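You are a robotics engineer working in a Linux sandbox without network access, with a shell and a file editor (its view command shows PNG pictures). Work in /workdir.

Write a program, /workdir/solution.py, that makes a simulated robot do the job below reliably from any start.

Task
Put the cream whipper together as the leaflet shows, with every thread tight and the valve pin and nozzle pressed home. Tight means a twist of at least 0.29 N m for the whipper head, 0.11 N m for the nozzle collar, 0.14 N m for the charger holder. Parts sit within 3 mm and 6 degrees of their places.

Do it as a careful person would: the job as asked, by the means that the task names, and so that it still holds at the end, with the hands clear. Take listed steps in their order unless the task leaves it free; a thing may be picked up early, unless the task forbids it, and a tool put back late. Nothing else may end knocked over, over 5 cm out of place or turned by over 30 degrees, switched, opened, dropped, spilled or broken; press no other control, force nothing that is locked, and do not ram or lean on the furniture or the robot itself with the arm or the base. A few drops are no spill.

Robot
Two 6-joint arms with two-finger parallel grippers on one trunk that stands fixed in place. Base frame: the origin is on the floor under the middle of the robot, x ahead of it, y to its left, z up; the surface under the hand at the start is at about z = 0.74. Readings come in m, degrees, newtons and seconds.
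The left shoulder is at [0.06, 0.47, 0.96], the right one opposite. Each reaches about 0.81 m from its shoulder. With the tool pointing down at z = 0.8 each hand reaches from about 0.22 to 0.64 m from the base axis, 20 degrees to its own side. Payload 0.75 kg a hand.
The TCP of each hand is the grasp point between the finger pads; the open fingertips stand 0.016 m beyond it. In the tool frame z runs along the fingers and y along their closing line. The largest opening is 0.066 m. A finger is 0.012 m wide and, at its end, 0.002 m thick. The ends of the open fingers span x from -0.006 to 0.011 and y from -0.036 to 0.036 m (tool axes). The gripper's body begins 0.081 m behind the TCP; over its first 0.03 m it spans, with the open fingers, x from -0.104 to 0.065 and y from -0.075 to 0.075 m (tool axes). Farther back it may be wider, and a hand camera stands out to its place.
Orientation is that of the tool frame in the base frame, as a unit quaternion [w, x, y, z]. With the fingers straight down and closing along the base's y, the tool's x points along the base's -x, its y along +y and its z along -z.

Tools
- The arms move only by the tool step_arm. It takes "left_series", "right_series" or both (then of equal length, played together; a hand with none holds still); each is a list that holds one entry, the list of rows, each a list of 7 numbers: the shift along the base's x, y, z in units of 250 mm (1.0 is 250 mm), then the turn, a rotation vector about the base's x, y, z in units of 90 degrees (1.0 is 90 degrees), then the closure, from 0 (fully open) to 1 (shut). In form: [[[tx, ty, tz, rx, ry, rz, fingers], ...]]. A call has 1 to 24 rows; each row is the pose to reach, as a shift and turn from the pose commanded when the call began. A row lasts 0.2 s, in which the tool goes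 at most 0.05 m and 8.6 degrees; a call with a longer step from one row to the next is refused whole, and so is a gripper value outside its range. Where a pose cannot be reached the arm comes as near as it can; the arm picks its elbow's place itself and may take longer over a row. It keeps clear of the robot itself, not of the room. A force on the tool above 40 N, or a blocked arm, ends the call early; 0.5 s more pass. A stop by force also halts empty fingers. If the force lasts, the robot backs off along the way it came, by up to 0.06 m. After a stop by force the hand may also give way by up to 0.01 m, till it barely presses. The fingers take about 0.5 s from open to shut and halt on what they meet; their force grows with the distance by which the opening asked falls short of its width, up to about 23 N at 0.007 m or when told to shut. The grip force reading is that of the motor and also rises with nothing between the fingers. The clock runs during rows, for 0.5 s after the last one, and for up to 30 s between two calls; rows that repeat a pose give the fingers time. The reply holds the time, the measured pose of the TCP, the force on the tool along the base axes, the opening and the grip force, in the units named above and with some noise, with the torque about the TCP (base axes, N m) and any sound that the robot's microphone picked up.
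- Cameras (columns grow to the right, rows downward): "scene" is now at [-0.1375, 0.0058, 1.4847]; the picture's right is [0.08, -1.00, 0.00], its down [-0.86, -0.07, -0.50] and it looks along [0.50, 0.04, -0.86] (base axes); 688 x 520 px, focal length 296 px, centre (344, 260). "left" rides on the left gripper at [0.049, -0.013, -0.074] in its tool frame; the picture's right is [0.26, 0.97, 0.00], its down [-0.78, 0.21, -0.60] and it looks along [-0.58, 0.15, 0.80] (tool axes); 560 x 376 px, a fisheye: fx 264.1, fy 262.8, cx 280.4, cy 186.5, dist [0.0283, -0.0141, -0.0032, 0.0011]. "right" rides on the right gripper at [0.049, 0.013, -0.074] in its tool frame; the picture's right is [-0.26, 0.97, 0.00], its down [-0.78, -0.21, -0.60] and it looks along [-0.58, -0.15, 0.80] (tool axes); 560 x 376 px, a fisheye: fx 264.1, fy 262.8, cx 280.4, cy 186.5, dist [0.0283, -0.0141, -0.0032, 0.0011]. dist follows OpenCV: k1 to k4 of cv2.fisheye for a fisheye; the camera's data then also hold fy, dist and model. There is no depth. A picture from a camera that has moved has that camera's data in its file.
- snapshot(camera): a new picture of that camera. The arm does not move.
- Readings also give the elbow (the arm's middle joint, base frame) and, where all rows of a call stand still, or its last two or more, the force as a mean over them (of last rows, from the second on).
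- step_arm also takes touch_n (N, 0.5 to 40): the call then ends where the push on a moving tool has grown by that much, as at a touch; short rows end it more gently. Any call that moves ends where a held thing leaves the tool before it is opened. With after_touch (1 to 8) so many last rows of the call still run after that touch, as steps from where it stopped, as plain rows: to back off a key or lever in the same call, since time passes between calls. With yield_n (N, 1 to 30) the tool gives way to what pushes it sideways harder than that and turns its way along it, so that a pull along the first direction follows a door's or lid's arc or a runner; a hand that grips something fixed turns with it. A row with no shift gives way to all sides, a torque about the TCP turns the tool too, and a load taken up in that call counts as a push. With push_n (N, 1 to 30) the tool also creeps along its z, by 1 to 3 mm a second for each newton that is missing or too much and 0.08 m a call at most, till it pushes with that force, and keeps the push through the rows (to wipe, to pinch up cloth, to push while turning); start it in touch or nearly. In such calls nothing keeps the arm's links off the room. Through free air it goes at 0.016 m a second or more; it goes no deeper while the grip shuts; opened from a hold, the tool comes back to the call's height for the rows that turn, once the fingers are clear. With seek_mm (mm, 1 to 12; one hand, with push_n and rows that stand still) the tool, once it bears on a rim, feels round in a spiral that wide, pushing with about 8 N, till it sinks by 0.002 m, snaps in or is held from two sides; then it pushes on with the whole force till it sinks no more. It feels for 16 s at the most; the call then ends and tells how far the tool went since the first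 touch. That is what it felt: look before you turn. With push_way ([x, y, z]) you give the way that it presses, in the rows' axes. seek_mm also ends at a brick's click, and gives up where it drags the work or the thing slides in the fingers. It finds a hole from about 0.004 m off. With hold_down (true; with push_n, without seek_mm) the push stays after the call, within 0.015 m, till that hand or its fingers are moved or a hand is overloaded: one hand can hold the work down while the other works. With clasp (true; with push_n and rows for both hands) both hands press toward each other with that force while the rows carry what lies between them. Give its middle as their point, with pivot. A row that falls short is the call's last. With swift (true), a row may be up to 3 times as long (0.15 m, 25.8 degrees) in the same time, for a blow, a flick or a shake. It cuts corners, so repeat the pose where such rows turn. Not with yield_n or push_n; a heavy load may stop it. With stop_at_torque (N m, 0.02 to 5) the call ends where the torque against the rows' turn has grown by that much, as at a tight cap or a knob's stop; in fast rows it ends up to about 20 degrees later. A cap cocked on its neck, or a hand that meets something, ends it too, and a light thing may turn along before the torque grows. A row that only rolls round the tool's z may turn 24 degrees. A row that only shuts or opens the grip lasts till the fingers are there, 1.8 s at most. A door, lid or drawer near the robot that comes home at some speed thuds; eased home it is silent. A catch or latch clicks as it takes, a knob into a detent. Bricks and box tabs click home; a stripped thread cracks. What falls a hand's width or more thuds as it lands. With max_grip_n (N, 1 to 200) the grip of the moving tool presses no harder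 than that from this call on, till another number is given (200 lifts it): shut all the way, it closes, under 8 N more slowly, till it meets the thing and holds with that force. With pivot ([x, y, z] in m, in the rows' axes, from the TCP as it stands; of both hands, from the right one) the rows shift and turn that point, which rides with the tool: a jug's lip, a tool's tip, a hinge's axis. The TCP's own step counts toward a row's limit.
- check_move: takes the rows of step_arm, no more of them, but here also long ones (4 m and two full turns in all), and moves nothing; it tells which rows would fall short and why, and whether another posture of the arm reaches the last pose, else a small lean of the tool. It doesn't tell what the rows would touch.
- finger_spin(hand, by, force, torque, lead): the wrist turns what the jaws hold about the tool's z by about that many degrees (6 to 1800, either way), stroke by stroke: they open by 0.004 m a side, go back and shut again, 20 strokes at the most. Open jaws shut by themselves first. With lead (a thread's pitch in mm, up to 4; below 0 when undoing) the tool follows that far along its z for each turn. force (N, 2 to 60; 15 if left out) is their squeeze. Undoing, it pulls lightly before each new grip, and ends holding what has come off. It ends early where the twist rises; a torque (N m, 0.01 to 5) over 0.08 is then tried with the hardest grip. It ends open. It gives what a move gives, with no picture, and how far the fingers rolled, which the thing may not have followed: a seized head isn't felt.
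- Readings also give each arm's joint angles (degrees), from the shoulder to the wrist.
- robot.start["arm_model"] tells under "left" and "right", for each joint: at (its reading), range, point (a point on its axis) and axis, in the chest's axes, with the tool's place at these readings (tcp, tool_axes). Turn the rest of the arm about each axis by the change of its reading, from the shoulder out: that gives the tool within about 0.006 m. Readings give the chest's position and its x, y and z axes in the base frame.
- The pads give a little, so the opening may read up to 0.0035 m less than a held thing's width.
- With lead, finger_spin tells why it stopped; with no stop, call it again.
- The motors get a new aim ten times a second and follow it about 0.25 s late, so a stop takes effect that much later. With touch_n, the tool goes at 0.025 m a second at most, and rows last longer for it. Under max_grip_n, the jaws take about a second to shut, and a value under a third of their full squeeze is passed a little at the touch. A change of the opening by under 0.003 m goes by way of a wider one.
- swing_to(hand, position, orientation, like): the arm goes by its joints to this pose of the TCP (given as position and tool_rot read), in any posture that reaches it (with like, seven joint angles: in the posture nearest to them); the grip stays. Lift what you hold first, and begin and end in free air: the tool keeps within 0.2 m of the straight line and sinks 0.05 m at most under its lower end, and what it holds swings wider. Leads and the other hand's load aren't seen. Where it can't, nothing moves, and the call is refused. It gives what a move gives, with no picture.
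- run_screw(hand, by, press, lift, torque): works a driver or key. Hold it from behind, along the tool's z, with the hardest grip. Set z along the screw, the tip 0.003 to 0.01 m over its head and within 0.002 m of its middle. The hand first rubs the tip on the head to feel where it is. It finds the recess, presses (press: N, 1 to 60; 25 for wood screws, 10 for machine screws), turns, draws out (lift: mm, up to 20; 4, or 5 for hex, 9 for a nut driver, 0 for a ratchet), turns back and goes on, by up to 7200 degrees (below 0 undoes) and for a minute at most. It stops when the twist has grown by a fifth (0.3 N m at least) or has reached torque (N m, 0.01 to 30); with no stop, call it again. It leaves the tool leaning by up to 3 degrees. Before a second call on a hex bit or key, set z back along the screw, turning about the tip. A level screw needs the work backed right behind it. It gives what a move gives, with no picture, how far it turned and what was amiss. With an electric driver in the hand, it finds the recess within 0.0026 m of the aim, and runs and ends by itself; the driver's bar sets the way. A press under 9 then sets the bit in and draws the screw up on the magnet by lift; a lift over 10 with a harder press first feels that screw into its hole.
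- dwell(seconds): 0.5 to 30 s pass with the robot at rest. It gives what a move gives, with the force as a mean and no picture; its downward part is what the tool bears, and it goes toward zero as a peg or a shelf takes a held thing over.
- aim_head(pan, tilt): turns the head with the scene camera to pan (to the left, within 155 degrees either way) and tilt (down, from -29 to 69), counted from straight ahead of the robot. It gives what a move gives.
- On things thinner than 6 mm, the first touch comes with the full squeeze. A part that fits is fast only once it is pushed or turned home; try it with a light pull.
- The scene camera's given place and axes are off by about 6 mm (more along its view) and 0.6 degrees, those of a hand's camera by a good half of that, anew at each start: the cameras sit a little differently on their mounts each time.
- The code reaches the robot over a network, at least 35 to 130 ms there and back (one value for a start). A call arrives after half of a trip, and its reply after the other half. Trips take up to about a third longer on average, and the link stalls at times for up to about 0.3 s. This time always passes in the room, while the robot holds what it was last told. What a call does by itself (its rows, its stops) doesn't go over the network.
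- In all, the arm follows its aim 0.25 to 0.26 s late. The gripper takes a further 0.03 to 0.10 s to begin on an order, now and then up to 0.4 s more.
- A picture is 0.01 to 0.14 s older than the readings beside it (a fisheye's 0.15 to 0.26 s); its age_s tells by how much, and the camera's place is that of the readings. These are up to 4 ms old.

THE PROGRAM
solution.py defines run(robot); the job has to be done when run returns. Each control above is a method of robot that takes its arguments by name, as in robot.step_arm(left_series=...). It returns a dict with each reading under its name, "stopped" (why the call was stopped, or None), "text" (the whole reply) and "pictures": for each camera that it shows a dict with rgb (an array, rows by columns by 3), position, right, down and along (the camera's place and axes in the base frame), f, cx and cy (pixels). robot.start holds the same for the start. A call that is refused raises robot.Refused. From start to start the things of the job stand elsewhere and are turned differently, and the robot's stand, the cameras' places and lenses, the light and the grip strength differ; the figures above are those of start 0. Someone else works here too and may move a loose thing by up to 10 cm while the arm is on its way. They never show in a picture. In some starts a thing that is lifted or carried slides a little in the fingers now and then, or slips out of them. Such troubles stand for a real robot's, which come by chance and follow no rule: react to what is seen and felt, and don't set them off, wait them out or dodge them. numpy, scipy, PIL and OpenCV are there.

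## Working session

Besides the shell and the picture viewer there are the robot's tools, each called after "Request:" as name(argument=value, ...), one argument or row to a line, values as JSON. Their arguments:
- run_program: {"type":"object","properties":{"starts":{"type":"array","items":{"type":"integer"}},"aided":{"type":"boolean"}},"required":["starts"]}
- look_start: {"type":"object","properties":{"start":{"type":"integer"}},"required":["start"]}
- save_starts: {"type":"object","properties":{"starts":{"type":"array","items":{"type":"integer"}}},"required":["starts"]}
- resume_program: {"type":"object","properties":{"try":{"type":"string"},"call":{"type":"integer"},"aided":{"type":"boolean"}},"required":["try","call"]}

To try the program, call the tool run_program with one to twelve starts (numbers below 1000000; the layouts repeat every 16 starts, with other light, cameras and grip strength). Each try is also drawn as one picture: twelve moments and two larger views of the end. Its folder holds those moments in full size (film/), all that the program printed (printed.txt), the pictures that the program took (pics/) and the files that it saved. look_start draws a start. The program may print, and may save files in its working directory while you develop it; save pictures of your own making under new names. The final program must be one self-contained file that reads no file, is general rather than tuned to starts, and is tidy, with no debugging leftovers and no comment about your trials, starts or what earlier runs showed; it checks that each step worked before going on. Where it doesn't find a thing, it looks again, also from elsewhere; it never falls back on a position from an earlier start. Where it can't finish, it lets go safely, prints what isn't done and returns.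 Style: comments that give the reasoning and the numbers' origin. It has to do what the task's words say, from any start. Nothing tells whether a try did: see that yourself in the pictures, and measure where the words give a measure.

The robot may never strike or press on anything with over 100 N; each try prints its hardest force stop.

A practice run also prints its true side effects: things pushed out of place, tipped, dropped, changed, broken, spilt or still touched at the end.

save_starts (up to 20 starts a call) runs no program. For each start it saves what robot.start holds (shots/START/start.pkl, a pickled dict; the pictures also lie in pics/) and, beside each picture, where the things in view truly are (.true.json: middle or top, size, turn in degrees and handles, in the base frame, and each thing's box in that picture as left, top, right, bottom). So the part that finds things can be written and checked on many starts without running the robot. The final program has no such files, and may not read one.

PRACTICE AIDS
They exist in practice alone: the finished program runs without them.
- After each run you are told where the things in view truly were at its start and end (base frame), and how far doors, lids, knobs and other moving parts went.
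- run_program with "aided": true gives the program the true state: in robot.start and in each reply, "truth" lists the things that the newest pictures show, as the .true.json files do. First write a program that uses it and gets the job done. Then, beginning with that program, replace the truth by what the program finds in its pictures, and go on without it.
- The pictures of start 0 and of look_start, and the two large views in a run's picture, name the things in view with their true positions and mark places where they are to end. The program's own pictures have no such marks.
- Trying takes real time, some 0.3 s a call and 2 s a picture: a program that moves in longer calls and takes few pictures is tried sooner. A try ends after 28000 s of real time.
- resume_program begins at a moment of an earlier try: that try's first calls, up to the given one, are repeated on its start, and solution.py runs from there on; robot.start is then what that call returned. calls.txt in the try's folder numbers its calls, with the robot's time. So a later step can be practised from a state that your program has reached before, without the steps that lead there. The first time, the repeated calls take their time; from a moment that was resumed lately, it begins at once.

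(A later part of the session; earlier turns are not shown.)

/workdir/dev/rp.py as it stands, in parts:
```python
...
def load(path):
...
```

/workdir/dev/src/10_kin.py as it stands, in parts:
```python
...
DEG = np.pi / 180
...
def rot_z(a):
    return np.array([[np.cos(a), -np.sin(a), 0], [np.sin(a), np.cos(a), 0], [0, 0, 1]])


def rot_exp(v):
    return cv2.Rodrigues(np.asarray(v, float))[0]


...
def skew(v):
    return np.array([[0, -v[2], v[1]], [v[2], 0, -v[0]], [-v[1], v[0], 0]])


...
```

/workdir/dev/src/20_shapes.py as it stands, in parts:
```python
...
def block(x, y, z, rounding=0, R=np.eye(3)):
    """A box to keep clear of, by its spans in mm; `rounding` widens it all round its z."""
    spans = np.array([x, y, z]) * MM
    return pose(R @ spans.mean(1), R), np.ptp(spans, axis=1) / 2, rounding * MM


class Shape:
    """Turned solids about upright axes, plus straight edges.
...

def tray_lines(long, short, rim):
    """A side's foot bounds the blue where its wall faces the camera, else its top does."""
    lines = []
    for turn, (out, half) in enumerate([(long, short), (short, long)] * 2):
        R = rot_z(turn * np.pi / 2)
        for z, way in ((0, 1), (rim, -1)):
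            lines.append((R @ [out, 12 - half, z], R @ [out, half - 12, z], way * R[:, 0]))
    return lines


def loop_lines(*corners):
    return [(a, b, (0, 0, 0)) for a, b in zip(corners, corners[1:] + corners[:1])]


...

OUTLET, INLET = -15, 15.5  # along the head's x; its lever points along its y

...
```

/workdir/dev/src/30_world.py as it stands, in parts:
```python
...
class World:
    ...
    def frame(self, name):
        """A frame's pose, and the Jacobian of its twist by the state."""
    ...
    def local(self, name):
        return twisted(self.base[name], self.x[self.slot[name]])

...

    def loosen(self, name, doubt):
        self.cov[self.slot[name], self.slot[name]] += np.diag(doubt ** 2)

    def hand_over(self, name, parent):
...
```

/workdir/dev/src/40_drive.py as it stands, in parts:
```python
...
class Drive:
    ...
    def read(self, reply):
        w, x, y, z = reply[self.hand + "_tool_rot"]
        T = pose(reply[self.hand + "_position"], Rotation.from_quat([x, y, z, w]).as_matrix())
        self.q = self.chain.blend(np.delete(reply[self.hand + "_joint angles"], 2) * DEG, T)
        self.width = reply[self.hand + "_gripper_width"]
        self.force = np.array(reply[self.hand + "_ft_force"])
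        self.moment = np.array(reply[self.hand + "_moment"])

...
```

```bash
cd /workdir; cat dev/src/40_drive.py dev/src/50_arm.py
```

```text
# ---------------------------------------------------------------------------------------------
# Driving the joints.
# ---------------------------------------------------------------------------------------------

# A joint comes to rest short of its aim: gravity pulls it down by SAG for each N m, and friction
# holds it within a band of SLACK + LOADED for each N m (degrees, measured with steps to and
# fro). At the fingers that makes up to 15 mm, so every row's aim leads by as much.
SAG = np.array([0, 0.18, 0.15, 0, 0.35, 0]) * DEG
SLACK = np.array([0.16, 0.1, 0.1, 0.13, 0.15, 0.08]) * DEG
LOADED = np.array([0, 0.1, 0.07, 0, 0, 0]) * DEG
OPEN = 0.066


class Drive:
    """Moves one arm along paths of joint angles, as the motors read them."""

    def __init__(self, link, hand):
        self.link, self.hand = link, hand
        start = link.robot.start
        self.chain = Chain(start["arm_model"][hand], np.array(start["chest position"]))
        self.closure = 0.0
        self.read(start)
        self.rebase()

    def read(self, reply):
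        w, x, y, z = reply[self.hand + "_tool_rot"]
        T = pose(reply[self.hand + "_position"], Rotation.from_quat([x, y, z, w]).as_matrix())
        self.q = self.chain.blend(np.delete(reply[self.hand + "_joint angles"], 2) * DEG, T)
        self.width = reply[self.hand + "_gripper_width"]
        self.force = np.array(reply[self.hand + "_ft_force"])
        self.moment = np.array(reply[self.hand + "_moment"])

    def band(self, q):
        """The middle and half width of the aims at which the joints rest at q."""
        torque = self.chain.weight(q)
        return q - SAG * torque, SLACK + LOADED * abs(torque)

    def rebase(self):
        """Rows count from the robot's own aim, which it doesn't tell; this guesses it afresh."""
        self.aim, self.sure = self.band(self.q)[0], False

    def play(self, aims, **options):
        """Sends these joint aims as rows. Returns why the robot stopped early, or None."""
        now = self.chain.forward(self.aim)
        twists = [twist_between(now, self.chain.forward(aim)) for aim in aims]
        rows = [np.r_[t[3:] / 0.25, t[:3] / (90 * DEG), self.closure].tolist() for t in twists]
        reply = self.link.call("step_arm", **{self.hand + "_series": [rows]}, **options)
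        stop = reply["stopped"] or ("out of reach" if "out of reach" in reply["text"] else None)
        self.aim = aims[-1]
        if stop:
            self.rebase()
        return stop

    def follow(self, path, pace=0.034, free=True, **options):
        """Runs along a dense joint path at `pace` m a row. Returns why it stopped, or None."""
        path = np.array(path)
        poses = [self.chain.forward(q) for q in path]
        steps = np.array([twist_between(a, b) for a, b in zip(poses, poses[1:])])
        # A row may go 50 mm and 8.6 degrees; the rest is kept for the change of lead.
        cost = np.maximum(np.linalg.norm(steps[:, 3:], axis=1) / pace,
                          np.linalg.norm(steps[:, :3], axis=1) / (6 * DEG)) + 1e-9
        cost = np.r_[0, np.cumsum(cost)]
        marks = np.linspace(0, cost[-1], int(np.ceil(cost[-1])) + 1)
        knots = np.array([np.interp(marks, cost, path[:, j]) for j in range(6)]).T
        middle, half = self.band(knots[0])
        aims, resting, way = [], knots[0], np.clip((self.aim - middle) / half, -1, 1)
        for q in knots[1:]:
            # Joints that have under 0.03 degree to go are left where friction holds them.
            going = abs(q - resting) > 0.03 * DEG
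            way, resting = np.where(going, np.sign(q - resting), way), np.where(going, q, resting)
            middle, half = self.band(resting)
            aim = middle + way * half
            last = aims[-1] if aims else self.aim
            step = twist_between(self.chain.forward(last), self.chain.forward(aim))
            if np.linalg.norm(step[3:]) > 0.047 or np.linalg.norm(step[:3]) > 8 * DEG:
                aims.append((last + aim) / 2)
            aims.append(aim)
        aims += aims[-1:] * 2  # time to come to rest before a picture
        for k in range(0, len(aims), 24):
            stop = self.play(aims[k:k + 24], **options)
            if stop:
                return stop
        if free:
            # What is left over tells of the aim or of a load; 0.15 degree of it is chance.
            self.aim = self.aim + (0.4 if self.sure else 1) * (self.q - resting)
            self.sure = True
        return None

    def grip(self, opening, **options):
        self.closure = float(np.clip(1 - opening / OPEN, 0, 1))
        return self.play([self.aim] * 3, **options)


class Link:
    """The one door to the robot: every reply updates both arms' readings."""

    def __init__(self, robot):
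        self.robot = robot
        self.drives = {hand: Drive(self, hand) for hand in HANDS}

    def call(self, tool, **arguments):
        try:
            reply = getattr(self.robot, tool)(**arguments)
        except self.robot.Refused as why:
            raise Trouble(f"{tool} was refused: {why}") from why
        if "left_position" in reply:
            for drive in self.drives.values():
                drive.read(reply)
        return reply


# ---------------------------------------------------------------------------------------------
# Moving an arm in true coordinates, clear of everything that is known.
# ---------------------------------------------------------------------------------------------

def sheet(x, y, z, step):
    return np.stack(np.meshgrid(*(np.linspace(a, b, 1 + int(np.ceil((b - a) / step)))
                                  for a, b in (x, y, z))), -1).reshape(-1, 3)


# The gripper's body as the task gives it, the camera that stands out of it, and one finger
# (its second number counts outward from the pad).
BODY = np.vstack([sheet((-104, 65), (-75, 75), (-81, -81), 16),
                  sheet((-104, 65), (-75, 75), (-160, -120), 40),
                  sheet((34, 68), (-30, 30), (-66, -66), 16)]) * MM
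FINGER = np.vstack([sheet(x, y, (z, z), 12) for x, y, z in (
    ((-2.5, 8), (0, 2.5), 16.5), ((-5, 10), (0, 6), 8), ((-8, 11), (0, 9), 0),
    ((-12, 13), (0, 14), -11), ((-17, 20), (0, 22), -25), ((-23, 27), (0, 30), -42),
    ((-32, 27), (0, 40), -62))]) * MM
LINK_RADIUS = 0.05


class Room:
    """A snapshot of the obstacles, for quick distance checks."""

    def __init__(self, world, hand, ignore=()):
        blocks = [(world.pose(name) @ T, half, rounding) for name in world.things()
                  if name not in ignore and not world.rides_on(name, hand)
                  for T, half, rounding in SHAPES[name].blocks]
        other = world.pose(HANDS[hand == "left"])
        blocks += [(other @ T, half, rounding) for T, half, rounding in (
            block((-104, 68), (-75, 75), (-240, -66)), block((-30, 27), (-70, 70), (-66, 17)))]
        self.into = np.array([inverse(T) for T, _, _ in blocks])
        self.half = np.array([half for _, half, _ in blocks])[:, None]
        self.rounding = np.array([rounding for _, _, rounding in blocks])[:, None]
        self.table = world.pose("table")[2, 3]

    def distances(self, points):
        over = abs(points @ self.into[:, :3, :3].transpose(0, 2, 1) + self.into[:, None, :3, 3])
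        over = np.maximum(over - self.half, 0)
        aside = np.maximum(np.hypot(over[..., 0], over[..., 1]) - self.rounding, 0)
        return np.hypot(aside, over[..., 2]).min(0)


class Arm:
    def __init__(self, world, hand):
        self.world, self.hand = world, hand
        self.drive = world.link.drives[hand]
        self.chain = self.drive.chain

    def pose(self):
        return self.world.pose(self.hand)

    def errors(self):
        return (self.world.x[self.world.slot[self.hand + kind]] for kind in (" joints", " flex"))

    def joints(self, T, room=3 * DEG):
        """The readings at which the tool truly has this pose, or None if out of reach."""
        offsets, flex = self.errors()
        q = self.chain.solve(twisted(T, -flex))
        if q is None:
            return None
        q = wrap(q - offsets)
        return q if self.chain.room(q) > room else None

    def hand_points(self, opening):
        finger = FINGER + [0, opening / 2, 0]
        return np.vstack([finger, finger * [1, -1, 1], BODY])

    def clearance(self, room):
        """A function for the least gap between the arm, with its load, and anything else."""
        world, offsets = self.world, next(self.errors())
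        points = np.vstack([self.hand_points(self.drive.width)] + [
            carry(inverse(self.pose()) @ world.pose(name), SHAPES[name].hull)
            for name in world.things() if world.rides_on(name, self.hand)])

        def gap(q):
            _, joints, T = self.chain.frames(q + offsets)
            links = np.vstack([np.linspace(joints[2], joints[3], 6), joints[3] + 0.04 * T[:3, 2]])
            every = np.vstack([links, carry(T, points)])
            gaps = np.minimum(room.distances(every), every[:, 2] - room.table)
            return min(gaps[:len(links)].min() - LINK_RADIUS, gaps[len(links):].min())
        return gap

    def travel(self, goal, margin=0.03):
        """Goes to these joint readings through free air, by way of a raised pose if need be."""
        gap, start = self.clearance(Room(self.world, self.hand)), self.drive.q
        ends = [(self.chain.forward(q)[:3, 3], gap(q)) for q in (start, goal)]

        def leg(a, b):
            """The joint-straight path, if it keeps the margin; less only near a tighter end."""
            path = np.linspace(a, b, 3 + int(abs(b - a) @ [0.5, 0.5, 0.4, 0.2, 0.2, 0.12] / 0.012))
            for q in path[self.world.random.permutation(len(path))]:
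                here = self.chain.forward(q)[:3, 3]
                if gap(q) < min(margin, *(0.8 * least + 0.2 * np.linalg.norm(here - end) - MM
                                          for end, least in ends)):
                    return None
            return path

        def raised(q, by):
            """The hand drawn up, and toward the shoulder as far as reach demands."""
            T = self.chain.forward(q)
            inward = unit((self.chain.shoulder - T[:3, 3]) * [1, 1, 0])
            for pull in np.arange(0, 0.2, 0.02):
                up = self.chain.solve(shifted(T, by * UP + pull * inward))
                if up is not None and self.chain.room(np.r_[up[:5], 0]) > 4 * DEG:
                    return np.r_[up[:5], q[5]]
            return q

        lifts = sorted(((a, b) for a in (0, 0.04, 0.09, 0.15, 0.22, 0.3)
                        for b in (0, 0.04, 0.09, 0.15, 0.22, 0.3)), key=sum)
        for a, b in lifts:
            stops = [start, raised(start, a), raised(goal, b), goal]
            legs = []
            for ends_of_leg in zip(stops, stops[1:]):
                legs.append(leg(*ends_of_leg))
                if legs[-1] is None:
                    break
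            else:
                self.check(self.drive.follow(np.vstack(legs)))
                return
        raise Trouble(f"no free way for the {self.hand} arm")

    def check(self, stop):
        self.world.fade()
        if stop:
            raise Trouble(f"the {self.hand} arm was stopped: {stop}")

    def straight(self, T):
        """The joint path that takes the tool to T along a straight line."""
        here, path = self.pose(), [self.drive.q]
        twist = twist_between(here, T)
        steps = 1 + int(np.linalg.norm(twist[3:]) / 0.005 + np.linalg.norm(twist[:3]) / (3 * DEG))
        for k in range(1, steps + 1):
            q = self.joints(twisted(here, twist * k / steps), 0.0)
            if q is None or abs(q - path[-1]).max() > 20 * DEG:
                raise Trouble(f"the {self.hand} arm cannot go straight there")
            path.append(q)
        return path

    def line(self, T, pace=0.015, **options):
        self.check(self.drive.follow(self.straight(T), pace, **options))

    def miss(self, T):
        """How far the tool is from T; a degree counts as 1 mm."""
        twist = twist_between(self.pose(), T)
        return max(np.linalg.norm(twist[3:]), np.linalg.norm(twist[:3]) / DEG * MM)

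    def settle(self, T, within=0.7 * MM):
        """Goes to T, then takes out what friction and gravity have left over."""
        for _ in range(5):
            if self.miss(T) < within:
                break
            self.line(T)

    def attitudes(self, point, leans, yaws):
        """Tool attitudes with the fingers down, leaning away from the shoulder by `leans`."""
        away = unit((point - self.chain.shoulder) * [1, 1, 0])
        return [(lean, rot_exp(np.cross(away, UP) * lean) @ rot_z(yaw) @ DOWN)
                for lean in leans for yaw in yaws]

    def snapshot(self):
        reply = self.world.link.call("snapshot", camera=self.hand)
        picture = Picture(self.hand, reply["pictures"][self.hand])
        self.world.prepare(picture)
        return picture

    def gaze(self, point, far, yaws=np.arange(0, 360, 20) * DEG, ignore=()):
        """Brings the camera to about `far` from the point, with a free line of sight to it."""
        world, room = self.world, Room(self.world, self.hand)
        gap, eye = self.clearance(room), world.local(self.hand + " camera")[:3, 3]
        # The fingers leave the view free from 4 degrees outside the tool's z to 25 inside.
        sight = unit(np.array([-0.21, -4 * eye[1], 1]))
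        options = []
        for lean, R in self.attitudes(point, np.array([0, 15, 30, 45]) * DEG, yaws):
            for more in (1, 1.2, 1.5):
                T = pose(point - R @ (eye + more * far * sight), R)
                q = self.joints(T, 6 * DEG)
                if q is not None:
                    cost = lean + 2 * more + 0.2 * np.linalg.norm(q - self.drive.q)
                    options.append((cost, q, carry(T, eye)))
        others = [(SHAPES[name], inverse(world.pose(name))) for name in world.things()
                  if name not in ignore and not world.rides_on(name, self.hand)]
        around = point + 0.012 * np.array([[1, 0, 0], [-1, 0, 0], [0, 1, 0], [0, -1, 0]])
        for _, q, place in sorted(options, key=lambda option: option[0]):
            if gap(q) > 0.025 and not any(shape.hides(carry(into, around), carry(into, place)).any()
                                          for shape, into in others):
                self.travel(q)
                return self.snapshot()
        raise Trouble(f"the {self.hand} camera finds no view of {point.round(2)}")
```

```bash
cd /workdir; cat dev/hook.py dev/p5.py dev/rp.py dev/sb.py; cat dev/sb.json
```

```text
# ---- practice hook (never in the final file)
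import pickle, time as _time, traceback
np.set_printoptions(precision=2,suppress=True,linewidth=200)
LOG=[]; WORLD=[]
NAMES=dict(bottle='whipper bottle',gasket='neck gasket',sieve='neck sieve',head='whipper head',pin='valve pin',collar='nozzle collar',nozzle='piping nozzle',holder='charger holder',tray='cream whipper parts tray',leaflet='cream whipper leaflet')
_call0=Link.call
def _state():
    if not WORLD: return None
    W=WORLD[0]; return dict(x=W.x.copy(),cov=W.cov.astype(np.float32),base=dict(W.base),parent=dict(W.parent),last=dict(W.last))
def _call(self,tool,**a):
    t0=_time.time(); st=_state() if tool=='snapshot' else None
    r=_call0(self,tool,**a)
    LOG.append(dict(tool=tool,a=a,r=r,q={h:d.q.copy() for h,d in self.drives.items()},closure={h:d.closure for h,d in self.drives.items()},aim={h:d.aim.copy() for h,d in self.drives.items()},dt=_time.time()-t0,world=st))
    return r
Link.call=_call
_init0=World.__init__
def _init(self,*a): _init0(self,*a); WORLD[:]=[self]
World.__init__=_init
def dump(robot): pickle.dump(dict(start=robot.start,log=LOG,world=_state()),open('log.pkl','wb'))
def truth(robot):
    d={}
    for r in [robot.start]+[e['r'] for e in LOG]:
        for t in r.get('truth',[]) or []: d[t['name']]=t
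    return {k:d[n] for k,n in NAMES.items() if n in d}
def tpose(k,t):
    R=rot_z(t['yaw']*DEG); c=np.array([*t['centre'][:2],t['foot_top_z'][0]-TABLE_Z])
    if k=='head': c=c-R@[0,.003,0]
    if k=='leaflet': c[2]=0
    return pose(c,R)
_NOTE=open('notes.txt','w')
def note(*a): print(len(LOG),*a,file=_NOTE,flush=True)
def run(robot):
    try: main(robot)
    except Exception: print(traceback.format_exc()[-900:])
    finally: dump(robot)
GOAL=[0]
_tr=Arm.travel
def _travel(self,q,*a):
    _tr(self,q,*a); GOAL[0]=twisted(self.pose(),self.chain.jacobian(q)@(q-self.drive.q))
Arm.travel=_travel
def begin(robot):
    L=Link(robot); W=World(L); A={h:Arm(W,h) for h in HANDS}
    for h in HANDS:
        s=1 if h=='left' else -1; d=L.drives[h]
        A[h].home=d.chain.solve(pose([0.22,s*0.40,1.08],rot_z(-s*20*DEG)@DOWN)); d.follow(np.linspace(d.q,A[h].home,40))
    L.call('aim_head',pan=0,tilt=55)
    p=Picture('scene',L.call('snapshot',camera='scene')['pictures']['scene'])
    for k,t in truth(robot).items():
        if t['tilt']==0 or k=='leaflet': W.put(k,'table',tpose(k,t),spread(0,1,1,0))
    return L,W,A
def fitall(W,p):
    r={n:W.fit(p,n) for n in W.things() if n!='leaflet'}
    note(p.camera,{k:round(float(v),2) for k,v in r.items() if v is not None}); return r
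def main(robot):
    L,W,A=begin(robot)
    for h in ('right','left'):
        a=A[h]; c=W.pose('tray')[:3,3]
        for y in (0,80,-80,160):
            try: fitall(W,a.gaze(c,.3,np.array([y-10,y,y+10])*DEG,ignore=PARTS))
            except Trouble as e: note(e)
        for n in PARTS:
            if n not in W.parent: continue
            P=W.pose(n)[:3,3]
            if np.linalg.norm((P-a.chain.shoulder)[:2])>(.6 if h=='right' else .56): continue
            if h=='left' and np.linalg.norm((P-A['right'].chain.shoulder)[:2])<.6: continue
            for y in ((0,90,-90,180) if n in('head','bottle') else (30,-120)):
                try:
                    H=SHAPES[n].height
                    fitall(W,a.gaze(P+UP*max(H/2,H-.015),.12,np.array([y-20,y,y+20])*DEG,ignore=[n]))
                    T=shifted(a.pose(),[.002,-.002,.003]); m=[twist_between(a.pose(),GOAL[0])[3:]/MM]
                    if y==30:
                        for k in range(3): a.line(T); m.append(twist_between(a.pose(),T)[3:]/MM)
                        note('settle',*m)
                except Trouble as e: note(n,e)
        a.travel(a.home)
# offline replay helpers
import pickle,glob,types,time,sys
for f in sorted(glob.glob('/workdir/dev/src/[1-4]*.py')): exec(compile(open(f).read(),f,'exec'))
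np.set_printoptions(precision=2,suppress=True,linewidth=200)
NAMES=dict(bottle='whipper bottle',gasket='neck gasket',sieve='neck sieve',head='whipper head',pin='valve pin',collar='nozzle collar',nozzle='piping nozzle',holder='charger holder',tray='cream whipper parts tray',leaflet='cream whipper leaflet')
def load(path):
    D=pickle.load(open(path+'/log.pkl','rb'))
    if isinstance(D,list):
        st=pickle.load(open('/workdir/shots/%d/start.pkl'%(int(path.split('start')[-1])%16),'rb'))
        D=dict(start=st,log=[dict(tool='snapshot' if e['name']=='snap' else e['name'],a=dict(camera=e.get('cam')),r=e['r'],tag=e.get('tag')) for e in D])
    T={}
    for r in [D['start']]+[e['r'] for e in D['log']]:
        for t in r.get('truth',[]) or []: T.setdefault(t['name'],t)
    D['truth']={k:T[n] for k,n in NAMES.items() if n in T}
    return D
def tpose(k,t):
    R=rot_z(t['yaw']*DEG); c=np.array([*t['centre'][:2],t['foot_top_z'][0]-TABLE_Z])
    if k=='head': c=c-R@[0,.003,0]
    if k=='leaflet': c[2]=0
    return pose(c,R)
def replay(D):
    L=Link(types.SimpleNamespace(start=D['start'])); W=World(L)
    def gen():
        for e in D['log']:
            if 'left_position' in e['r']:
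                for d in L.drives.values(): d.read(e['r']); d.closure=0 if d.width>.064 else 1
            if e['tool']=='snapshot':
                c=e['a']['camera']; p=Picture(c,e['r']['pictures'][c]); p.rgb=e['r']['pictures'][c]['rgb']; p.e=e; yield p
    return W,gen()
def draw(W,p,names=None,sc=1.5,box=None):
    im=(255*(p.rgb/255.)**.7).astype(np.uint8); im[p.clear==0]=im[p.clear==0]*[.7,.5,.7]+[40,0,40]
    x0,y0,x1,y1=box or (0,0,*p.size); im=cv2.resize(im[y0:y1,x0:x1],None,fx=sc,fy=sc,interpolation=cv2.INTER_CUBIC)
    W.aim(p)
    for n in names if names is not None else W.things():
        P,_=W.outline(p,n)
        for uv in p.pixels(carry(W.pose(n),P)):
            if abs(uv).max()<2000: cv2.circle(im,tuple(np.round(((uv-[x0,y0]+.5)*sc-.5)*4).astype(int)),4,(0,255,0),-1,cv2.LINE_AA,2)
    return im
def save(n,im): cv2.imwrite('/workdir/pics/'+n,np.ascontiguousarray(im[...,::-1]))
def grid(ims,cols):
    ims=list(ims); H=max(i.shape[0] for i in ims); Wd=max(i.shape[1] for i in ims)
    ims=[np.pad(i,((0,H-i.shape[0]),(0,Wd-i.shape[1]),(0,0))) for i in ims]
    while len(ims)%cols: ims.append(np.zeros_like(ims[0]))
    return np.vstack([np.hstack(ims[i:i+cols]) for i in range(0,len(ims),cols)])
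def mk(d):
    p=Picture.__new__(Picture); p.__dict__.update(d); return p
def virt(p,C,half,n=300,pts=None,gam=1.):
    z=C-p.pose[:3,3]; Dd=np.linalg.norm(z); z=z/Dd; x=unit(np.cross(z,UP)); y=np.cross(z,x); g=np.linspace(-half,half,n)
    uv=np.float32(p.pixels(C+g[None,:,None]*x+g[:,None,None]*y)); im=cv2.remap(p.rgb,uv,None,cv2.INTER_CUBIC)
    im=(255*(im/255.)**gam).astype(np.uint8)
    if pts is not None:
        Q=pts-p.pose[:3,3]; Q=p.pose[:3,3]+Q*(Dd/(Q@z))[:,None]-C
        for a,b in zip(Q@x,Q@y): cv2.circle(im,(int((a/half+1)*(n-1)/2*4),int((b/half+1)*(n-1)/2*4)),4,(0,255,0),-1,cv2.LINE_AA,2)
    return im
exec(open('rp.py').read())
import os,json
P0=dict(tray=dict(a=135,b=95,h=11,a0=135,b0=95),
 leaflet=dict(w=210,y0=-92,z0=2,y1=25,z1=265),
 bottle=dict(R0=33,R=33,z1=124,R2=30.5,z2=131,n=23.7,nt=23.5,nz=152,i=21),
 gasket=dict(R=30,I=25,h=7.5,h0=.5),
 sieve=dict(b0=19,b=19.4,z=25,R=23.5,Rt=23.2,h=32,I=17),
 head=dict(R0=29.7,R=29.8,z=28.5,Rt=28.3,zt=32,ox=-14,oy=0,oR=8,oT=7.7,oz=41.7,oI=5.3,ix=16,iy=0,iR=6,iT=5.2,iz=44.7,lw=7,ly0=14,lz0=36.5,ly1=35.5,lz1=41,ly2=36,lz2=39.5,lz3=32,ly4=27),
 pin=dict(r0=3.5,r=4,z=11,R=6,z2=21.2,Rt=5.2),
 collar=dict(R0=11.8,R=11.8,z=26.5,s=5.8,st=5.5,h=39),
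 nozzle=dict(R0=9,R=9,z=12,t=6.6,h=30,I=4),
 holder=dict(R0=12.3,R=12.4,z=78,t=6.5,h=87))
def make(n,p):
    p=types.SimpleNamespace(**p)
    if n=='tray':
        L=[]
        for turn in range(4):
            R=rot_z(turn*np.pi/2); half=(95,135)[turn%2]
            for z,way,out in((0,1,(p.a0,p.b0)[turn%2]),(p.h,-1,(p.a,p.b)[turn%2])): L.append((R@[out,12-half,z],R@[out,half-12,z],way*R[:,0]))
        return Shape(None,lines=L)
    if n=='leaflet': return Shape(None,lines=loop_lines((-p.w,p.y0,p.z0),(p.w,p.y0,p.z0),(p.w,p.y1,p.z1),(-p.w,p.y1,p.z1)))
    S=dict(
     bottle=lambda:[(0,0,[(0,0,''),(p.R0,0,'c'),(p.R,1,'s'),(p.R,p.z1,'c'),(p.R2,p.z2,'c'),(p.n,p.z2,'s'),(p.n,p.nz-.5,''),(p.nt,p.nz,'c'),(p.i,p.nz,'c'),(p.i,100,''),(0,100,'')])],
     gasket=lambda:[(0,0,[(p.I,p.h0,'c'),(p.R,p.h0,'c'),(p.R,p.h,'c'),(p.I,p.h,'c')])],
     sieve=lambda:[(0,0,[(0,0,''),(p.b0,0,'c'),(p.b,1,'s'),(p.b,p.z,''),(p.R,p.z,'cs'),(p.R,p.h-.5,''),(p.Rt,p.h,'c'),(p.I,p.h,'c'),(p.I,3,''),(0,3,'')])],
     head=lambda:[(0,0,[(0,0,''),(p.R0,0,'c'),(p.R,1,'s'),(p.R,p.z,'c'),(p.Rt,p.zt,'c'),(0,p.zt,'')]),(p.ox,p.oy,[(0,p.zt,''),(p.oR,p.zt,'cs'),(p.oR,p.oz-.5,''),(p.oT,p.oz,'c'),(p.oI,p.oz,'c'),(p.oI,p.zt,'')]),(p.ix,p.iy,[(0,p.zt,''),(p.iR,p.zt,'cs'),(p.iR,p.iz-.5,''),(p.iT,p.iz,'c'),(0,p.iz,'')])],
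     pin=lambda:[(0,0,[(0,0,''),(p.r0,0,'c'),(p.r,1,'s'),(p.r,p.z,''),(p.R,p.z,'cs'),(p.R,p.z2,'c'),(p.Rt,22,'c'),(0,22,'')])],
     collar=lambda:[(0,0,[(0,0,''),(p.R0,0,'c'),(p.R,1,'s'),(p.R,p.z,'c'),(p.s,p.z,'s'),(p.s,p.h-.5,''),(p.st,p.h,'c'),(0,p.h,'')])],
     nozzle=lambda:[(0,0,[(0,0,''),(p.R0,0,'c'),(p.R,1,'s'),(p.R,p.z,'s'),(p.t,p.h,'c'),(p.I,p.h,'c'),(p.I,5,''),(0,5,'')])],
     holder=lambda:[(0,0,[(0,0,''),(p.R0,0,'c'),(p.R,1,'s'),(p.R,p.z,''),(p.t,p.h,'c'),(0,p.h,'')])])[n]()
    L=[]
    if n=='head':
        w=p.lw; A=lambda s:(s*w,p.ly0,p.lz0); B=lambda s:(s*w,p.ly1,p.lz1); C=lambda s:(s*w,p.ly2,p.lz2); E=lambda s:(s*w,p.ly0,p.lz3); F=lambda s:(s*w,p.ly4,p.lz3)
        for s in(-1,1): L+=[(A(s),B(s),(-s,0,0)),(E(s),F(s),(s,0,0)),(F(s),C(s),(s,0,0))]
        L+=[(A(-1),A(1),(0,1,0)),(E(-1),E(1),(0,-1,0)),(B(-1),B(1),(0,-1,1))]
    if n=='tray': pass
    return Shape(None,S,L)
def outl(sh,eye,step):
    P=[];T=[];ID=[]
    for kind in('circles','sides','lines'):
        for i,f in enumerate(getattr(sh,kind)):
            o=types.SimpleNamespace(circles=[],sides=[],lines=[]); setattr(o,kind,[f])
            try: a,b=Shape.outline(o,eye,step)
            except ValueError: continue
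            P.append(a);T.append(b);ID+=[kind[0]+str(i)]*len(a)
    return np.vstack(P),np.vstack(T),np.array(ID)
if __name__=='__main__':
  S=pickle.load(open('coll.pkl','rb')); S=[(a,T,[mk(d) for d in pics]) for a,T,pics in S]
  PP=json.load(open('sb.json')) if os.path.exists('sb.json') else {}
  PP={n:{k:PP.get(n,{}).get(k,v) for k,v in d.items()} for n,d in P0.items()}
  keys=[('s',n,k) for n in PP for k in PP[n]]
  for a,(_,T,pics) in enumerate(S):
      keys+=[('o',a,n,j) for n in T for j in(2,3,4)]+[('v',a,i,j) for i in range(len(pics)) for j in range(6)]
  ix={k:i for i,k in enumerate(keys)}; N=len(keys); X=np.zeros(N); sd=np.zeros(N)
  for k,i in ix.items():
      if k[0]=='s': X[i]=PP[k[1]][k[2]]-P0[k[1]][k[2]]; sd[i]=.01 if k[2] in('oT','oz') else (1.5 if k[1]!='leaflet' and not k[2].startswith('l') else 6)
      elif k[0]=='o': sd[i]=(.3*DEG if k[3]==2 else .3*MM)
      else: sd[i]=.6*DEG if k[3]<3 else 4*MM
  for reach in eval(sys.argv[1]):
    PP={n:{k:P0[n][k]+X[ix['s',n,k]] for k in P0[n]} for n in P0}; SH={n:make(n,PP[n]) for n in PP}; SD={n:{k:make(n,{**PP[n],k:PP[n][k]+1e-4}) for k in PP[n]} for n in PP}
    blocks=[]
    for a,(_,T0,pics) in enumerate(S):
        T={n:twisted(T0[n],np.r_[0,0,X[[ix['o',a,n,j] for j in(2,3,4)]],0]) for n in T0}
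        for i,p in enumerate(pics):
            p.__dict__.setdefault('p0',p.pose); vi=[ix['v',a,i,j] for j in range(6)]; p.pose=twisted(p.p0,X[vi])
            for n in T:
                if n!='leaflet' and p.r.get(n) is None: continue
                eye=carry(inverse(T[n]),p.pose[:3,3]); far=np.linalg.norm(eye-SH[n].middle); step=4*far/264
                if far>.33 and n not in('tray','leaflet'): continue
                P,Tn,ID=outl(SH[n],eye,step); W=carry(T[n],P); uv=p.pixels(W); ok=p.shows(uv,p.clear)
                for m in T:
                    into=inverse(T[m]); ok&=~SH[m].hides(carry(into,W),carry(into,p.pose[:3,3]))
                if ok.sum()<5: continue
                nr=p.normals(W,Tn@T[n][:3,:3].T); gap,found=p.snap(uv,nr,reach*(2 if n=='leaflet' and reach>2 else 1))
                g=np.stack([((p.pixels(W+d)-uv)*nr).sum(1) for d in np.eye(3)*1e-6],-1)/1e-6; J=[];I=[]
                for k in PP[n]:
                    Q=outl(SD[n][k],eye,step)[0]
                    if Q.shape==P.shape: J.append((((Q-P)@T[n][:3,:3].T)*g).sum(1)/1e-4); I.append(ix['s',n,k])
                o=np.c_[np.cross(W-T[n][:3,3],g),g]; c=np.c_[np.cross(W-p.pose[:3,3],g),g]
                J=np.c_[np.array(J).T,o[:,2:5],-c]; I+=[ix['o',a,n,j] for j in(2,3,4)]+vi
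                blocks.append((np.array(I),J[ok],gap[ok],found[ok],n,ID[ok],far))
    dx=np.zeros(N)
    for it in range(6):
        H=np.diag(sd**-2); b=-X/sd**2
        for I,J,r,f,n,_,_ in blocks:
            w=f/(max(.3,reach/6)**2+(r-J@dx[I])**2)/(10 if n=='leaflet' else 2); H[np.ix_(I,I)]+=J.T@(J*w[:,None]); b[I]+=J.T@(w*r)
        dx=np.linalg.solve(H,b)
    X+=dx; print(reach,np.median(abs(np.concatenate([(r-J@dx[I])[f] for I,J,r,f,*_ in blocks]))).round(3),flush=True)
  PP={n:{k:float(P0[n][k]+X[ix['s',n,k]]) for k in P0[n]} for n in P0}; json.dump(PP,open('sb.json','w'))
  for n in PP:
    B=[b for b in blocks if b[4]==n]; r=np.concatenate([(r-J@dx[I]) for I,J,r,*_ in B]); f=np.concatenate([b[3] for b in B]); ID=np.concatenate([b[5] for b in B])
    print(n,' '.join(f'{k}={v:.1f}' for k,v in PP[n].items()),'|',' '.join(f'{d}:{(f&(abs(r)<.7))[ID==d].mean():.2f}' for d in sorted(set(ID))))
  out=[]
  for a,(path,T0,pics) in enumerate(S):
    for i,p in enumerate(pics): p.pose=twisted(p.p0,X[[ix['v',a,i,j] for j in range(6)]])
    out.append((path,{n:twisted(T0[n],np.r_[0,0,X[[ix['o',a,n,j] for j in(2,3,4)]],0]) for n in T0},[p.__dict__ for p in pics]))
  pickle.dump(out,open('coll2.pkl','wb'))
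{"tray": {"a": 135.00311557628564, "b": 94.95658560195618, "h": 12.172403083079843, "a0": 133.8862271106239, "b0": 94.62460199522464}, "leaflet": {"w": 209.75521498669647, "y0": -95.78161994132314, "z0": 4.859833158641337, "y1": 54.04927006940841, "z1": 264.8911625532896}, "bottle": {"R0": 32.09214961062829, "R": 32.96788030219499, "z1": 124.06137765871225, "R2": 30.925934320844014, "z2": 128.9913336640098, "n": 23.48677553223884, "nt": 23.573428453989386, "nz": 150.8156670955327, "i": 21.94864967125182}, "gasket": {"R": 29.68463327841379, "I": 25.313906065252365, "h": 7.05851169325993, "h0": -1.376805743466933}, "sieve": {"b0": 18.94458260050268, "b": 19.992939316065257, "z": 22.71762841687388, "R": 22.891463926853266, "Rt": 23.36428319185276, "h": 30.986703025592625, "I": 17.56298971269322}, "head": {"R0": 30.091038047456195, "R": 29.90094173670751, "z": 29.430330010549294, "Rt": 27.420657613888906, "zt": 31.00451897531822, "ox": -14.070751027666821, "oy": 0.004642201657347528, "oR": 8.078795677846012, "oT": 7.682003429351468, "oz": 41.708072346745524, "oI": 5.545062642769792, "ix": 16.076248778993264, "iy": 0.010065850736870581, "iR": 5.94502086012994, "iT": 4.800972124518804, "iz": 44.026518436483975, "lw": 7.026897888807914, "ly0": 14.038552013442766, "lz0": 36.434042351410696, "ly1": 35.616225263660304, "lz1": 39.76711736271001, "ly2": 36.454740269517956, "lz2": 38.77913613094353, "lz3": 31.329956011778574, "ly4": 25.76212783934017}, "pin": {"r0": 3.7067857751816127, "r": 4.6034378906784434, "z": 9.62996284130394, "R": 5.9916942865258775, "z2": 20.958739534610608, "Rt": 5.4013825818076535}, "collar": {"R0": 11.956422725917136, "R": 11.965107053996736, "z": 27.479526636391416, "s": 6.007112466222248, "st": 4.712517419075381, "h": 38.37730152967189}, "nozzle": {"R0":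 9.338792732660885, "R": 9.2488896529569, "z": 12.40733920140183, "t": 6.8374069241540045, "h": 29.28873687484712, "I": 4.682392147466896}, "holder": {"R0": 12.58086465693656, "R": 12.404077234881449, "z": 78.00096425138628, "t": 6.890181901754304, "h": 85.47715506857604}}
```

View /workdir/start0/pics/000_scene.png

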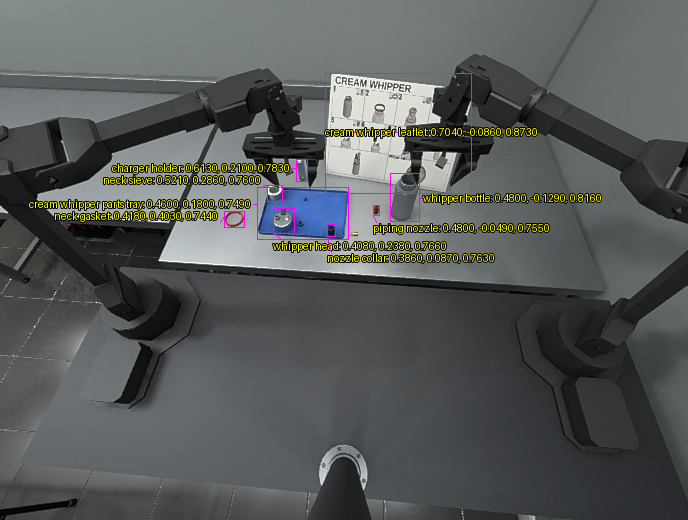

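```bash
cd /workdir; python3 -c "
import json
t=json.load(open('shots/0/pics/000_scene.true.json'))
for x in (t if isinstance(t,list) else t.get('things',t)): print(x)
"; ls shots/0/pics pics | head -60
```

```text
{'name': 'whipper bottle', 'centre': [0.48, -0.129, 0.816], 'size': [0.066, 0.066, 0.152], 'yaw': 88.0, 'tilt': 0, 'foot_top_z': [0.74, 0.892], 'box': [390, 173, 419, 221]}
{'name': 'neck gasket', 'centre': [0.418, 0.403, 0.744], 'size': [0.06, 0.06, 0.008], 'yaw': 1.0, 'tilt': 0, 'foot_top_z': [0.74, 0.748], 'box': [224, 211, 244, 227]}
{'name': 'neck sieve', 'centre': [0.521, 0.286, 0.76], 'size': [0.047, 0.047, 0.032], 'yaw': 78.0, 'tilt': 0, 'foot_top_z': [0.744, 0.776], 'box': [267, 185, 282, 201]}
{'name': 'whipper head', 'centre': [0.408, 0.238, 0.766], 'size': [0.06, 0.066, 0.045], 'yaw': -89.0, 'tilt': 0, 'foot_top_z': [0.744, 0.789], 'box': [273, 208, 294, 233]}
{'name': 'valve pin', 'centre': [0.385, 0.015, 0.746], 'size': [0.012, 0.012, 0.022], 'yaw': 5.0, 'tilt': 90, 'foot_top_z': [0.739, 0.753]}
{'name': 'nozzle collar', 'centre': [0.386, 0.087, 0.763], 'size': [0.024, 0.024, 0.039], 'yaw': -143.0, 'tilt': 0, 'foot_top_z': [0.744, 0.783], 'box': [327, 224, 335, 236]}
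{'name': 'piping nozzle', 'centre': [0.48, -0.049, 0.755], 'size': [0.018, 0.018, 0.03], 'yaw': 19.0, 'tilt': 0, 'foot_top_z': [0.74, 0.77], 'box': [373, 205, 379, 215]}
{'name': 'charger holder', 'centre': [0.613, 0.21, 0.783], 'size': [0.025, 0.025, 0.087], 'yaw': -116.0, 'tilt': 0, 'foot_top_z': [0.74, 0.827], 'box': [296, 159, 307, 181]}
{'name': 'cream whipper parts tray', 'centre': [0.46, 0.18, 0.749], 'size': [0.27, 0.19, 0.018], 'yaw': -90.0, 'tilt': 0, 'foot_top_z': [0.74, 0.758], 'box': [257, 187, 348, 239]}
{'name': 'cream whipper leaflet', 'centre': [0.704, -0.086, 0.873], 'size': [0.42, 0.193, 0.265], 'yaw': -98.0, 'tilt': 0, 'foot_top_z': [0.74, 1.005], 'box': [325, 73, 471, 193]}
pics:
a.png
all_scene.png
b.png
m.png

shots/0/pics:
000_left.json
000_left.png
000_left.true.json
000_right.json
000_right.png
000_right.true.json
000_scene.json
000_scene.png
000_scene.true.json
```

```bash
cd /workdir; python3 - <<'E'
import json,glob,numpy as np
N=dict(bottle='whipper bottle',gasket='neck gasket',sieve='neck sieve',head='whipper head',pin='valve pin',collar='nozzle collar',nozzle='piping nozzle',holder='charger holder',tray='cream whipper parts tray',leaflet='cream whipper leaflet')
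for s in range(16):
    T={}
    for f in glob.glob(f'shots/{s}/pics/*.true.json'):
        t=json.load(open(f))
        for x in (t if isinstance(t,list) else t.get('things',t)): T[x['name']]=x
    print(s,' '.join(f"{k[:3]}({T[n]['centre'][0]*100:.0f},{T[n]['centre'][1]*100:.0f}{'t' if T[n]['foot_top_z'][0]>.742 else ''}|{np.hypot(T[n]['centre'][0]-.06,T[n]['centre'][1]+.47)*100:.0f}{'/'+str(int(T[n]['yaw'])) if k in('head','tray') else ''})" if n in T else k[:3]+'?' for k,n in N.items()))
E
```

```text
0 bot(48,-13|54) gas(42,40|94) sie(52,29t|89) hea(41,24t|79/-89) pin(38,2|58) col(39,9t|65) noz(48,-5|59) hol(61,21|88) tra(46,18|76/-90) lea(70,-9|75)
1 bot(34,-13|44) gas(37,17t|71) sie(46,22t|80) hea(44,4t|63/-134) pin(26,1|52) col(54,22|84) noz(48,-19|50) hol(28,10|61) tra(41,13|69/-90) lea(64,-7|71)
2 bot(45,-29|43) gas(42,11t|68) sie(52,11t|74) hea(52,-18|55/-94) pin(30,3|55) col(30,8|60) noz(33,-25|35) hol(44,-17|49) tra(46,3|64/-90) lea?
3 bot(31,-19|37) gas(43,-4t|57) sie(36,10t|64) hea(43,-24|44/-94) pin(59,6|74) col(52,21|82) noz(44,9t|68) hol(31,18|69) tra(41,3|61/-90) lea(66,-23|65)
4 bot(47,-19|49) gas(36,18t|71) sie(50,-6|60) hea(34,-4|51/108) pin(31,2|55) col(43,32|87) noz(43,20t|76) hol(46,-13|53) tra(42,13|70/-91) lea(66,-6|73)
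5 bot(44,-11|52) gas(37,21t|75) sie(29,31|81) hea(44,8t|67/17) pin(45,-18|49) col(35,-15|43) noz(48,1t|64) hol(52,24|85) tra(41,13|69/-90) lea(64,-4|72)
6 bot(34,-12|44) gas(44,28t|84) sie(63,25|92) hea(44,-8|55/-13) pin(47,-14|52) col(54,-6|63) noz(50,18t|78) hol(43,36|91) tra(46,18|76/-90) lea?
7 bot(32,-14|42) gas(29,28|79) sie(31,12t|64) hea(44,-11|52/-43) pin(30,-6|47) col(50,14|76) noz(36,-7|50) hol(38,27|81) tra(36,8|63/-90) lea(61,-15|64)
8 bot(36,-20|41) gas(52,26|87) sie(34,26|79) hea(52,-1t|65/-62) pin(36,-11|46) col(45,-23|45) noz(40,-1t|57) hol(52,-11|59) tra(46,8|68/-90) lea(70,-22|69)
9 bot(44,-11|52) gas(37,21t|75) sie(55,30|91) hea(45,7t|67/-169) pin(56,17|81) col(26,-11|42) noz(30,-9|45) hol(31,-14|42) tra(41,13|69/-90) lea(64,-14|67)
10 bot(43,-15|49) gas(50,25t|85) sie(31,32|83) hea(49,10t|72/-90) pin(59,19|84) col(42,7t|65) noz(62,19|87) hol(54,0|67) tra(46,18|76/-90) lea(69,-15|71)
11 bot(44,-7|55) gas(54,31|92) sie(54,-8|62) hea(50,12t|74/-172) pin(34,22|74) col(47,-24|47) noz(30,30|81) hol(35,-6|51) tra(46,13|72/-90) lea?
12 bot(30,-15|40) gas(36,11t|66) sie(41,2t|60) hea(53,10|74/-79) pin(34,-26|35) col(28,-5t|47) noz(31,-25|33) hol(43,-25|44) tra? lea(58,-19|59)
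13 bot(33,-8|48) gas(26,33|82) sie(51,31|90) hea(34,21t|73/82) pin(43,15t|72) col(44,-7|55) noz(28,11t|62) hol(48,22|81) tra(36,13|67/-90) lea(57,-4|67)
14 bot(45,-2|59) gas(40,26t|81) sie(30,36|86) hea(41,10t|67/-174) pin(45,-10|54) col(34,8t|62) noz(37,-11|47) hol(62,21|88) tra(39,20|75/-87) lea(63,-15|66)
15 bot(43,-16|49) gas(44,19t|76) sie(41,29|83) hea(45,6t|66/158) pin(27,-4|48) col(35,4t|59) noz(36,-5|52) hol(56,25|88) tra(41,13|69/-90) lea(67,-4|74)
```

```bash
cd /workdir/dev; python3 - <<'E'
s=open('src/20_shapes.py').read()
i=s.index('OUTLET, INLET')
s=s[:i]+'''def lever_lines():
    """The head's lever, a wedge. A top edge shows well only with the head's top behind it."""
    def corner(side, y, z):
        return 7 * side, y, z
    lines = [(corner(-1, y, z), corner(1, y, z), facing) for y, z, facing in (
        (14, 36.4, (0, 1, 0)), (14, 31.3, (0, -1, 0)), (35.6, 39.8, (0, -1, 1)))]
    for side in (-1, 1):
        lines += [(corner(side, 14, 36.4), corner(side, 35.6, 39.8), (-side, 0, 0)),
                  (corner(side, 14, 31.3), corner(side, 25.8, 31.3), (side, 0, 0)),
                  (corner(side, 25.8, 31.3), corner(side, 36.5, 38.8), (side, 0, 0))]
    return lines


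OUTLET, INLET = -14, 16  # along the head's x; its lever points along its y

SHAPES = {
    "tray": Shape("blue", lines=tray_lines(), blocks=[
        block((-135, 135), (-95, 95), (0, 4)),
        *(block((-133, 133), (y, y), (0, 12), 2) for y in (-93, 93)),
        *(block((x, x), (-93, 93), (0, 12), 2) for x in (-133, 133)),
        # A socket and a peg, 5 mm off the middle one way or the other as the tray is turned.
        *(block((-5, 5), (y, y), (0, 18), 9) for y in (-50, 50))]),
    "leaflet": Shape(None, lines=loop_lines((-209.7, -95.8, 5), (209.7, -95.8, 5),
                                            (209.7, 54, 265), (-209.7, 54, 265)), blocks=[
        block((-210, 210), (-96, 97), (0, 10)),
        block((-210, 210), (-86, -30), (-44, 258), 0, rot_exp([-30 * DEG, 0, 0]))]),
    "bottle": Shape(None, [(0, 0, [
        (0, 0, ""), (32.2, 0, "c"), (33, 1, "s"), (33, 124.5, "c"), (30.9, 129.5, "c"),
        (23.5, 129.5, "s"), (23.5, 151.3, "c"), (21.9, 151.3, "c"), (21.9, 100, ""), (0, 100, "")])]),
    "gasket": Shape("red", [(0, 0, [
        (25.3, 0, "c"), (29.7, 0, "c"), (29.7, 7.4, "c"), (25.3, 7.4, "c")])]),
    "sieve": Shape(None, [(0, 0, [
        (0, 0, ""), (19.2, 0, "c"), (20, 1, "s"), (20, 23.3, ""), (23.2, 23.3, "cs"),
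        (23.3, 31.3, "c"), (17.6, 31.3, "c"), (17.6, 3, ""), (0, 3, "")])]),
    "head": Shape(None, [
        (0, 0, [(0, 0, ""), (30, 0, "cs"), (30, 29.4, "c"), (27.4, 31.3, "c"), (0, 31.3, "")]),
        (OUTLET, 0, [(0, 31.3, ""), (8.1, 31.3, "cs"), (8, 41.2, ""), (7.7, 41.7, "c"),
                     (5.5, 41.7, "c"), (5.5, 31.3, "")]),
        (INLET, 0, [(0, 31.3, ""), (5.9, 31.3, "cs"), (5.9, 43.5, ""), (4.8, 44.4, "c"),
                    (0, 44.4, "")])],
        lever_lines(), [block((-7, 7), (14, 36.5), (31, 40))]),
    "pin": Shape("brass", [(0, 0, [
        (0, 0, ""), (3.6, 0, "c"), (4.6, 1, "s"), (4.6, 9.8, ""), (6, 9.8, "cs"), (6, 21.1, "c"),
        (5.4, 22, "c"), (0, 22, "")])]),
    "collar": Shape("black", [(0, 0, [
        (0, 0, ""), (12, 0, "cs"), (12, 27.6, "c"), (6, 27.6, "s"), (6, 37.6, ""), (4.7, 38.5, "c"),
        (0, 38.5, "")])]),
    "nozzle": Shape("red", [(0, 0, [
        (0, 0, ""), (9.2, 0, "cs"), (9.2, 12.6, "s"), (6.9, 29.5, "c"), (4.7, 29.5, "c"),
        (4.7, 5, ""), (0, 5, "")])]),
    "holder": Shape(None, [(0, 0, [
        (0, 0, ""), (12.5, 0, "cs"), (12.4, 78, ""), (6.9, 85.8, "c"), (0, 85.8, "")])]),
}
PARTS = ("bottle", "gasket", "sieve", "head", "pin", "collar", "nozzle", "holder")
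'''
old=s[s.index('def tray_lines'):s.index('def loop_lines')]
s=s.replace(old,'''def tray_lines():
    """A side's foot bounds the blue where its wall faces the camera, else its top does."""
    lines = []
    for turn, (foot, top, half) in enumerate([(133.9, 135, 83), (94.6, 95, 123)] * 2):
        R = rot_z(turn * np.pi / 2)
        for out, z, way in ((foot, 0, 1), (top, 12.2, -1)):
            lines.append((R @ [out, -half, z], R @ [out, half, z], way * R[:, 0]))
    return lines


''')
open('src/20_shapes.py','w').write(s)
s=open('src/30_world.py').read()
s=s.replace('''    def loosen(self, name, doubt):
        self.cov[self.slot[name], self.slot[name]] += np.diag(doubt ** 2)
''','''    def loosen(self, name, doubt, about=None):
        """Adds doubt; its turns are about the frame's origin, or a point in the parent's frame."""
        root = np.diag(doubt)
        if about is not None:
            root[3:] -= skew(self.local(name)[:3, 3] - about) @ root[:3]
        self.cov[self.slot[name], self.slot[name]] += root @ root.T
''')
open('src/30_world.py','w').write(s)
E
cat ../runs/009_start2/calls.txt | head -12; ls ../runs/009_start2; cat ../runs/009_start2/printed.txt | head -20
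```

```text
1 4.4 s step_arm
2 6.2 s step_arm
3 7.3 s aim_head
4 7.3 s snapshot
5 11.9 s step_arm
6 11.9 s snapshot
7 15.9 s step_arm
8 15.9 s snapshot
9 22.1 s step_arm
10 23.0 s step_arm
11 23.1 s snapshot
12 29.0 s step_arm
calls.txt
film
film.png
log.pkl
notes.txt
pics
printed.txt
solution.py
```

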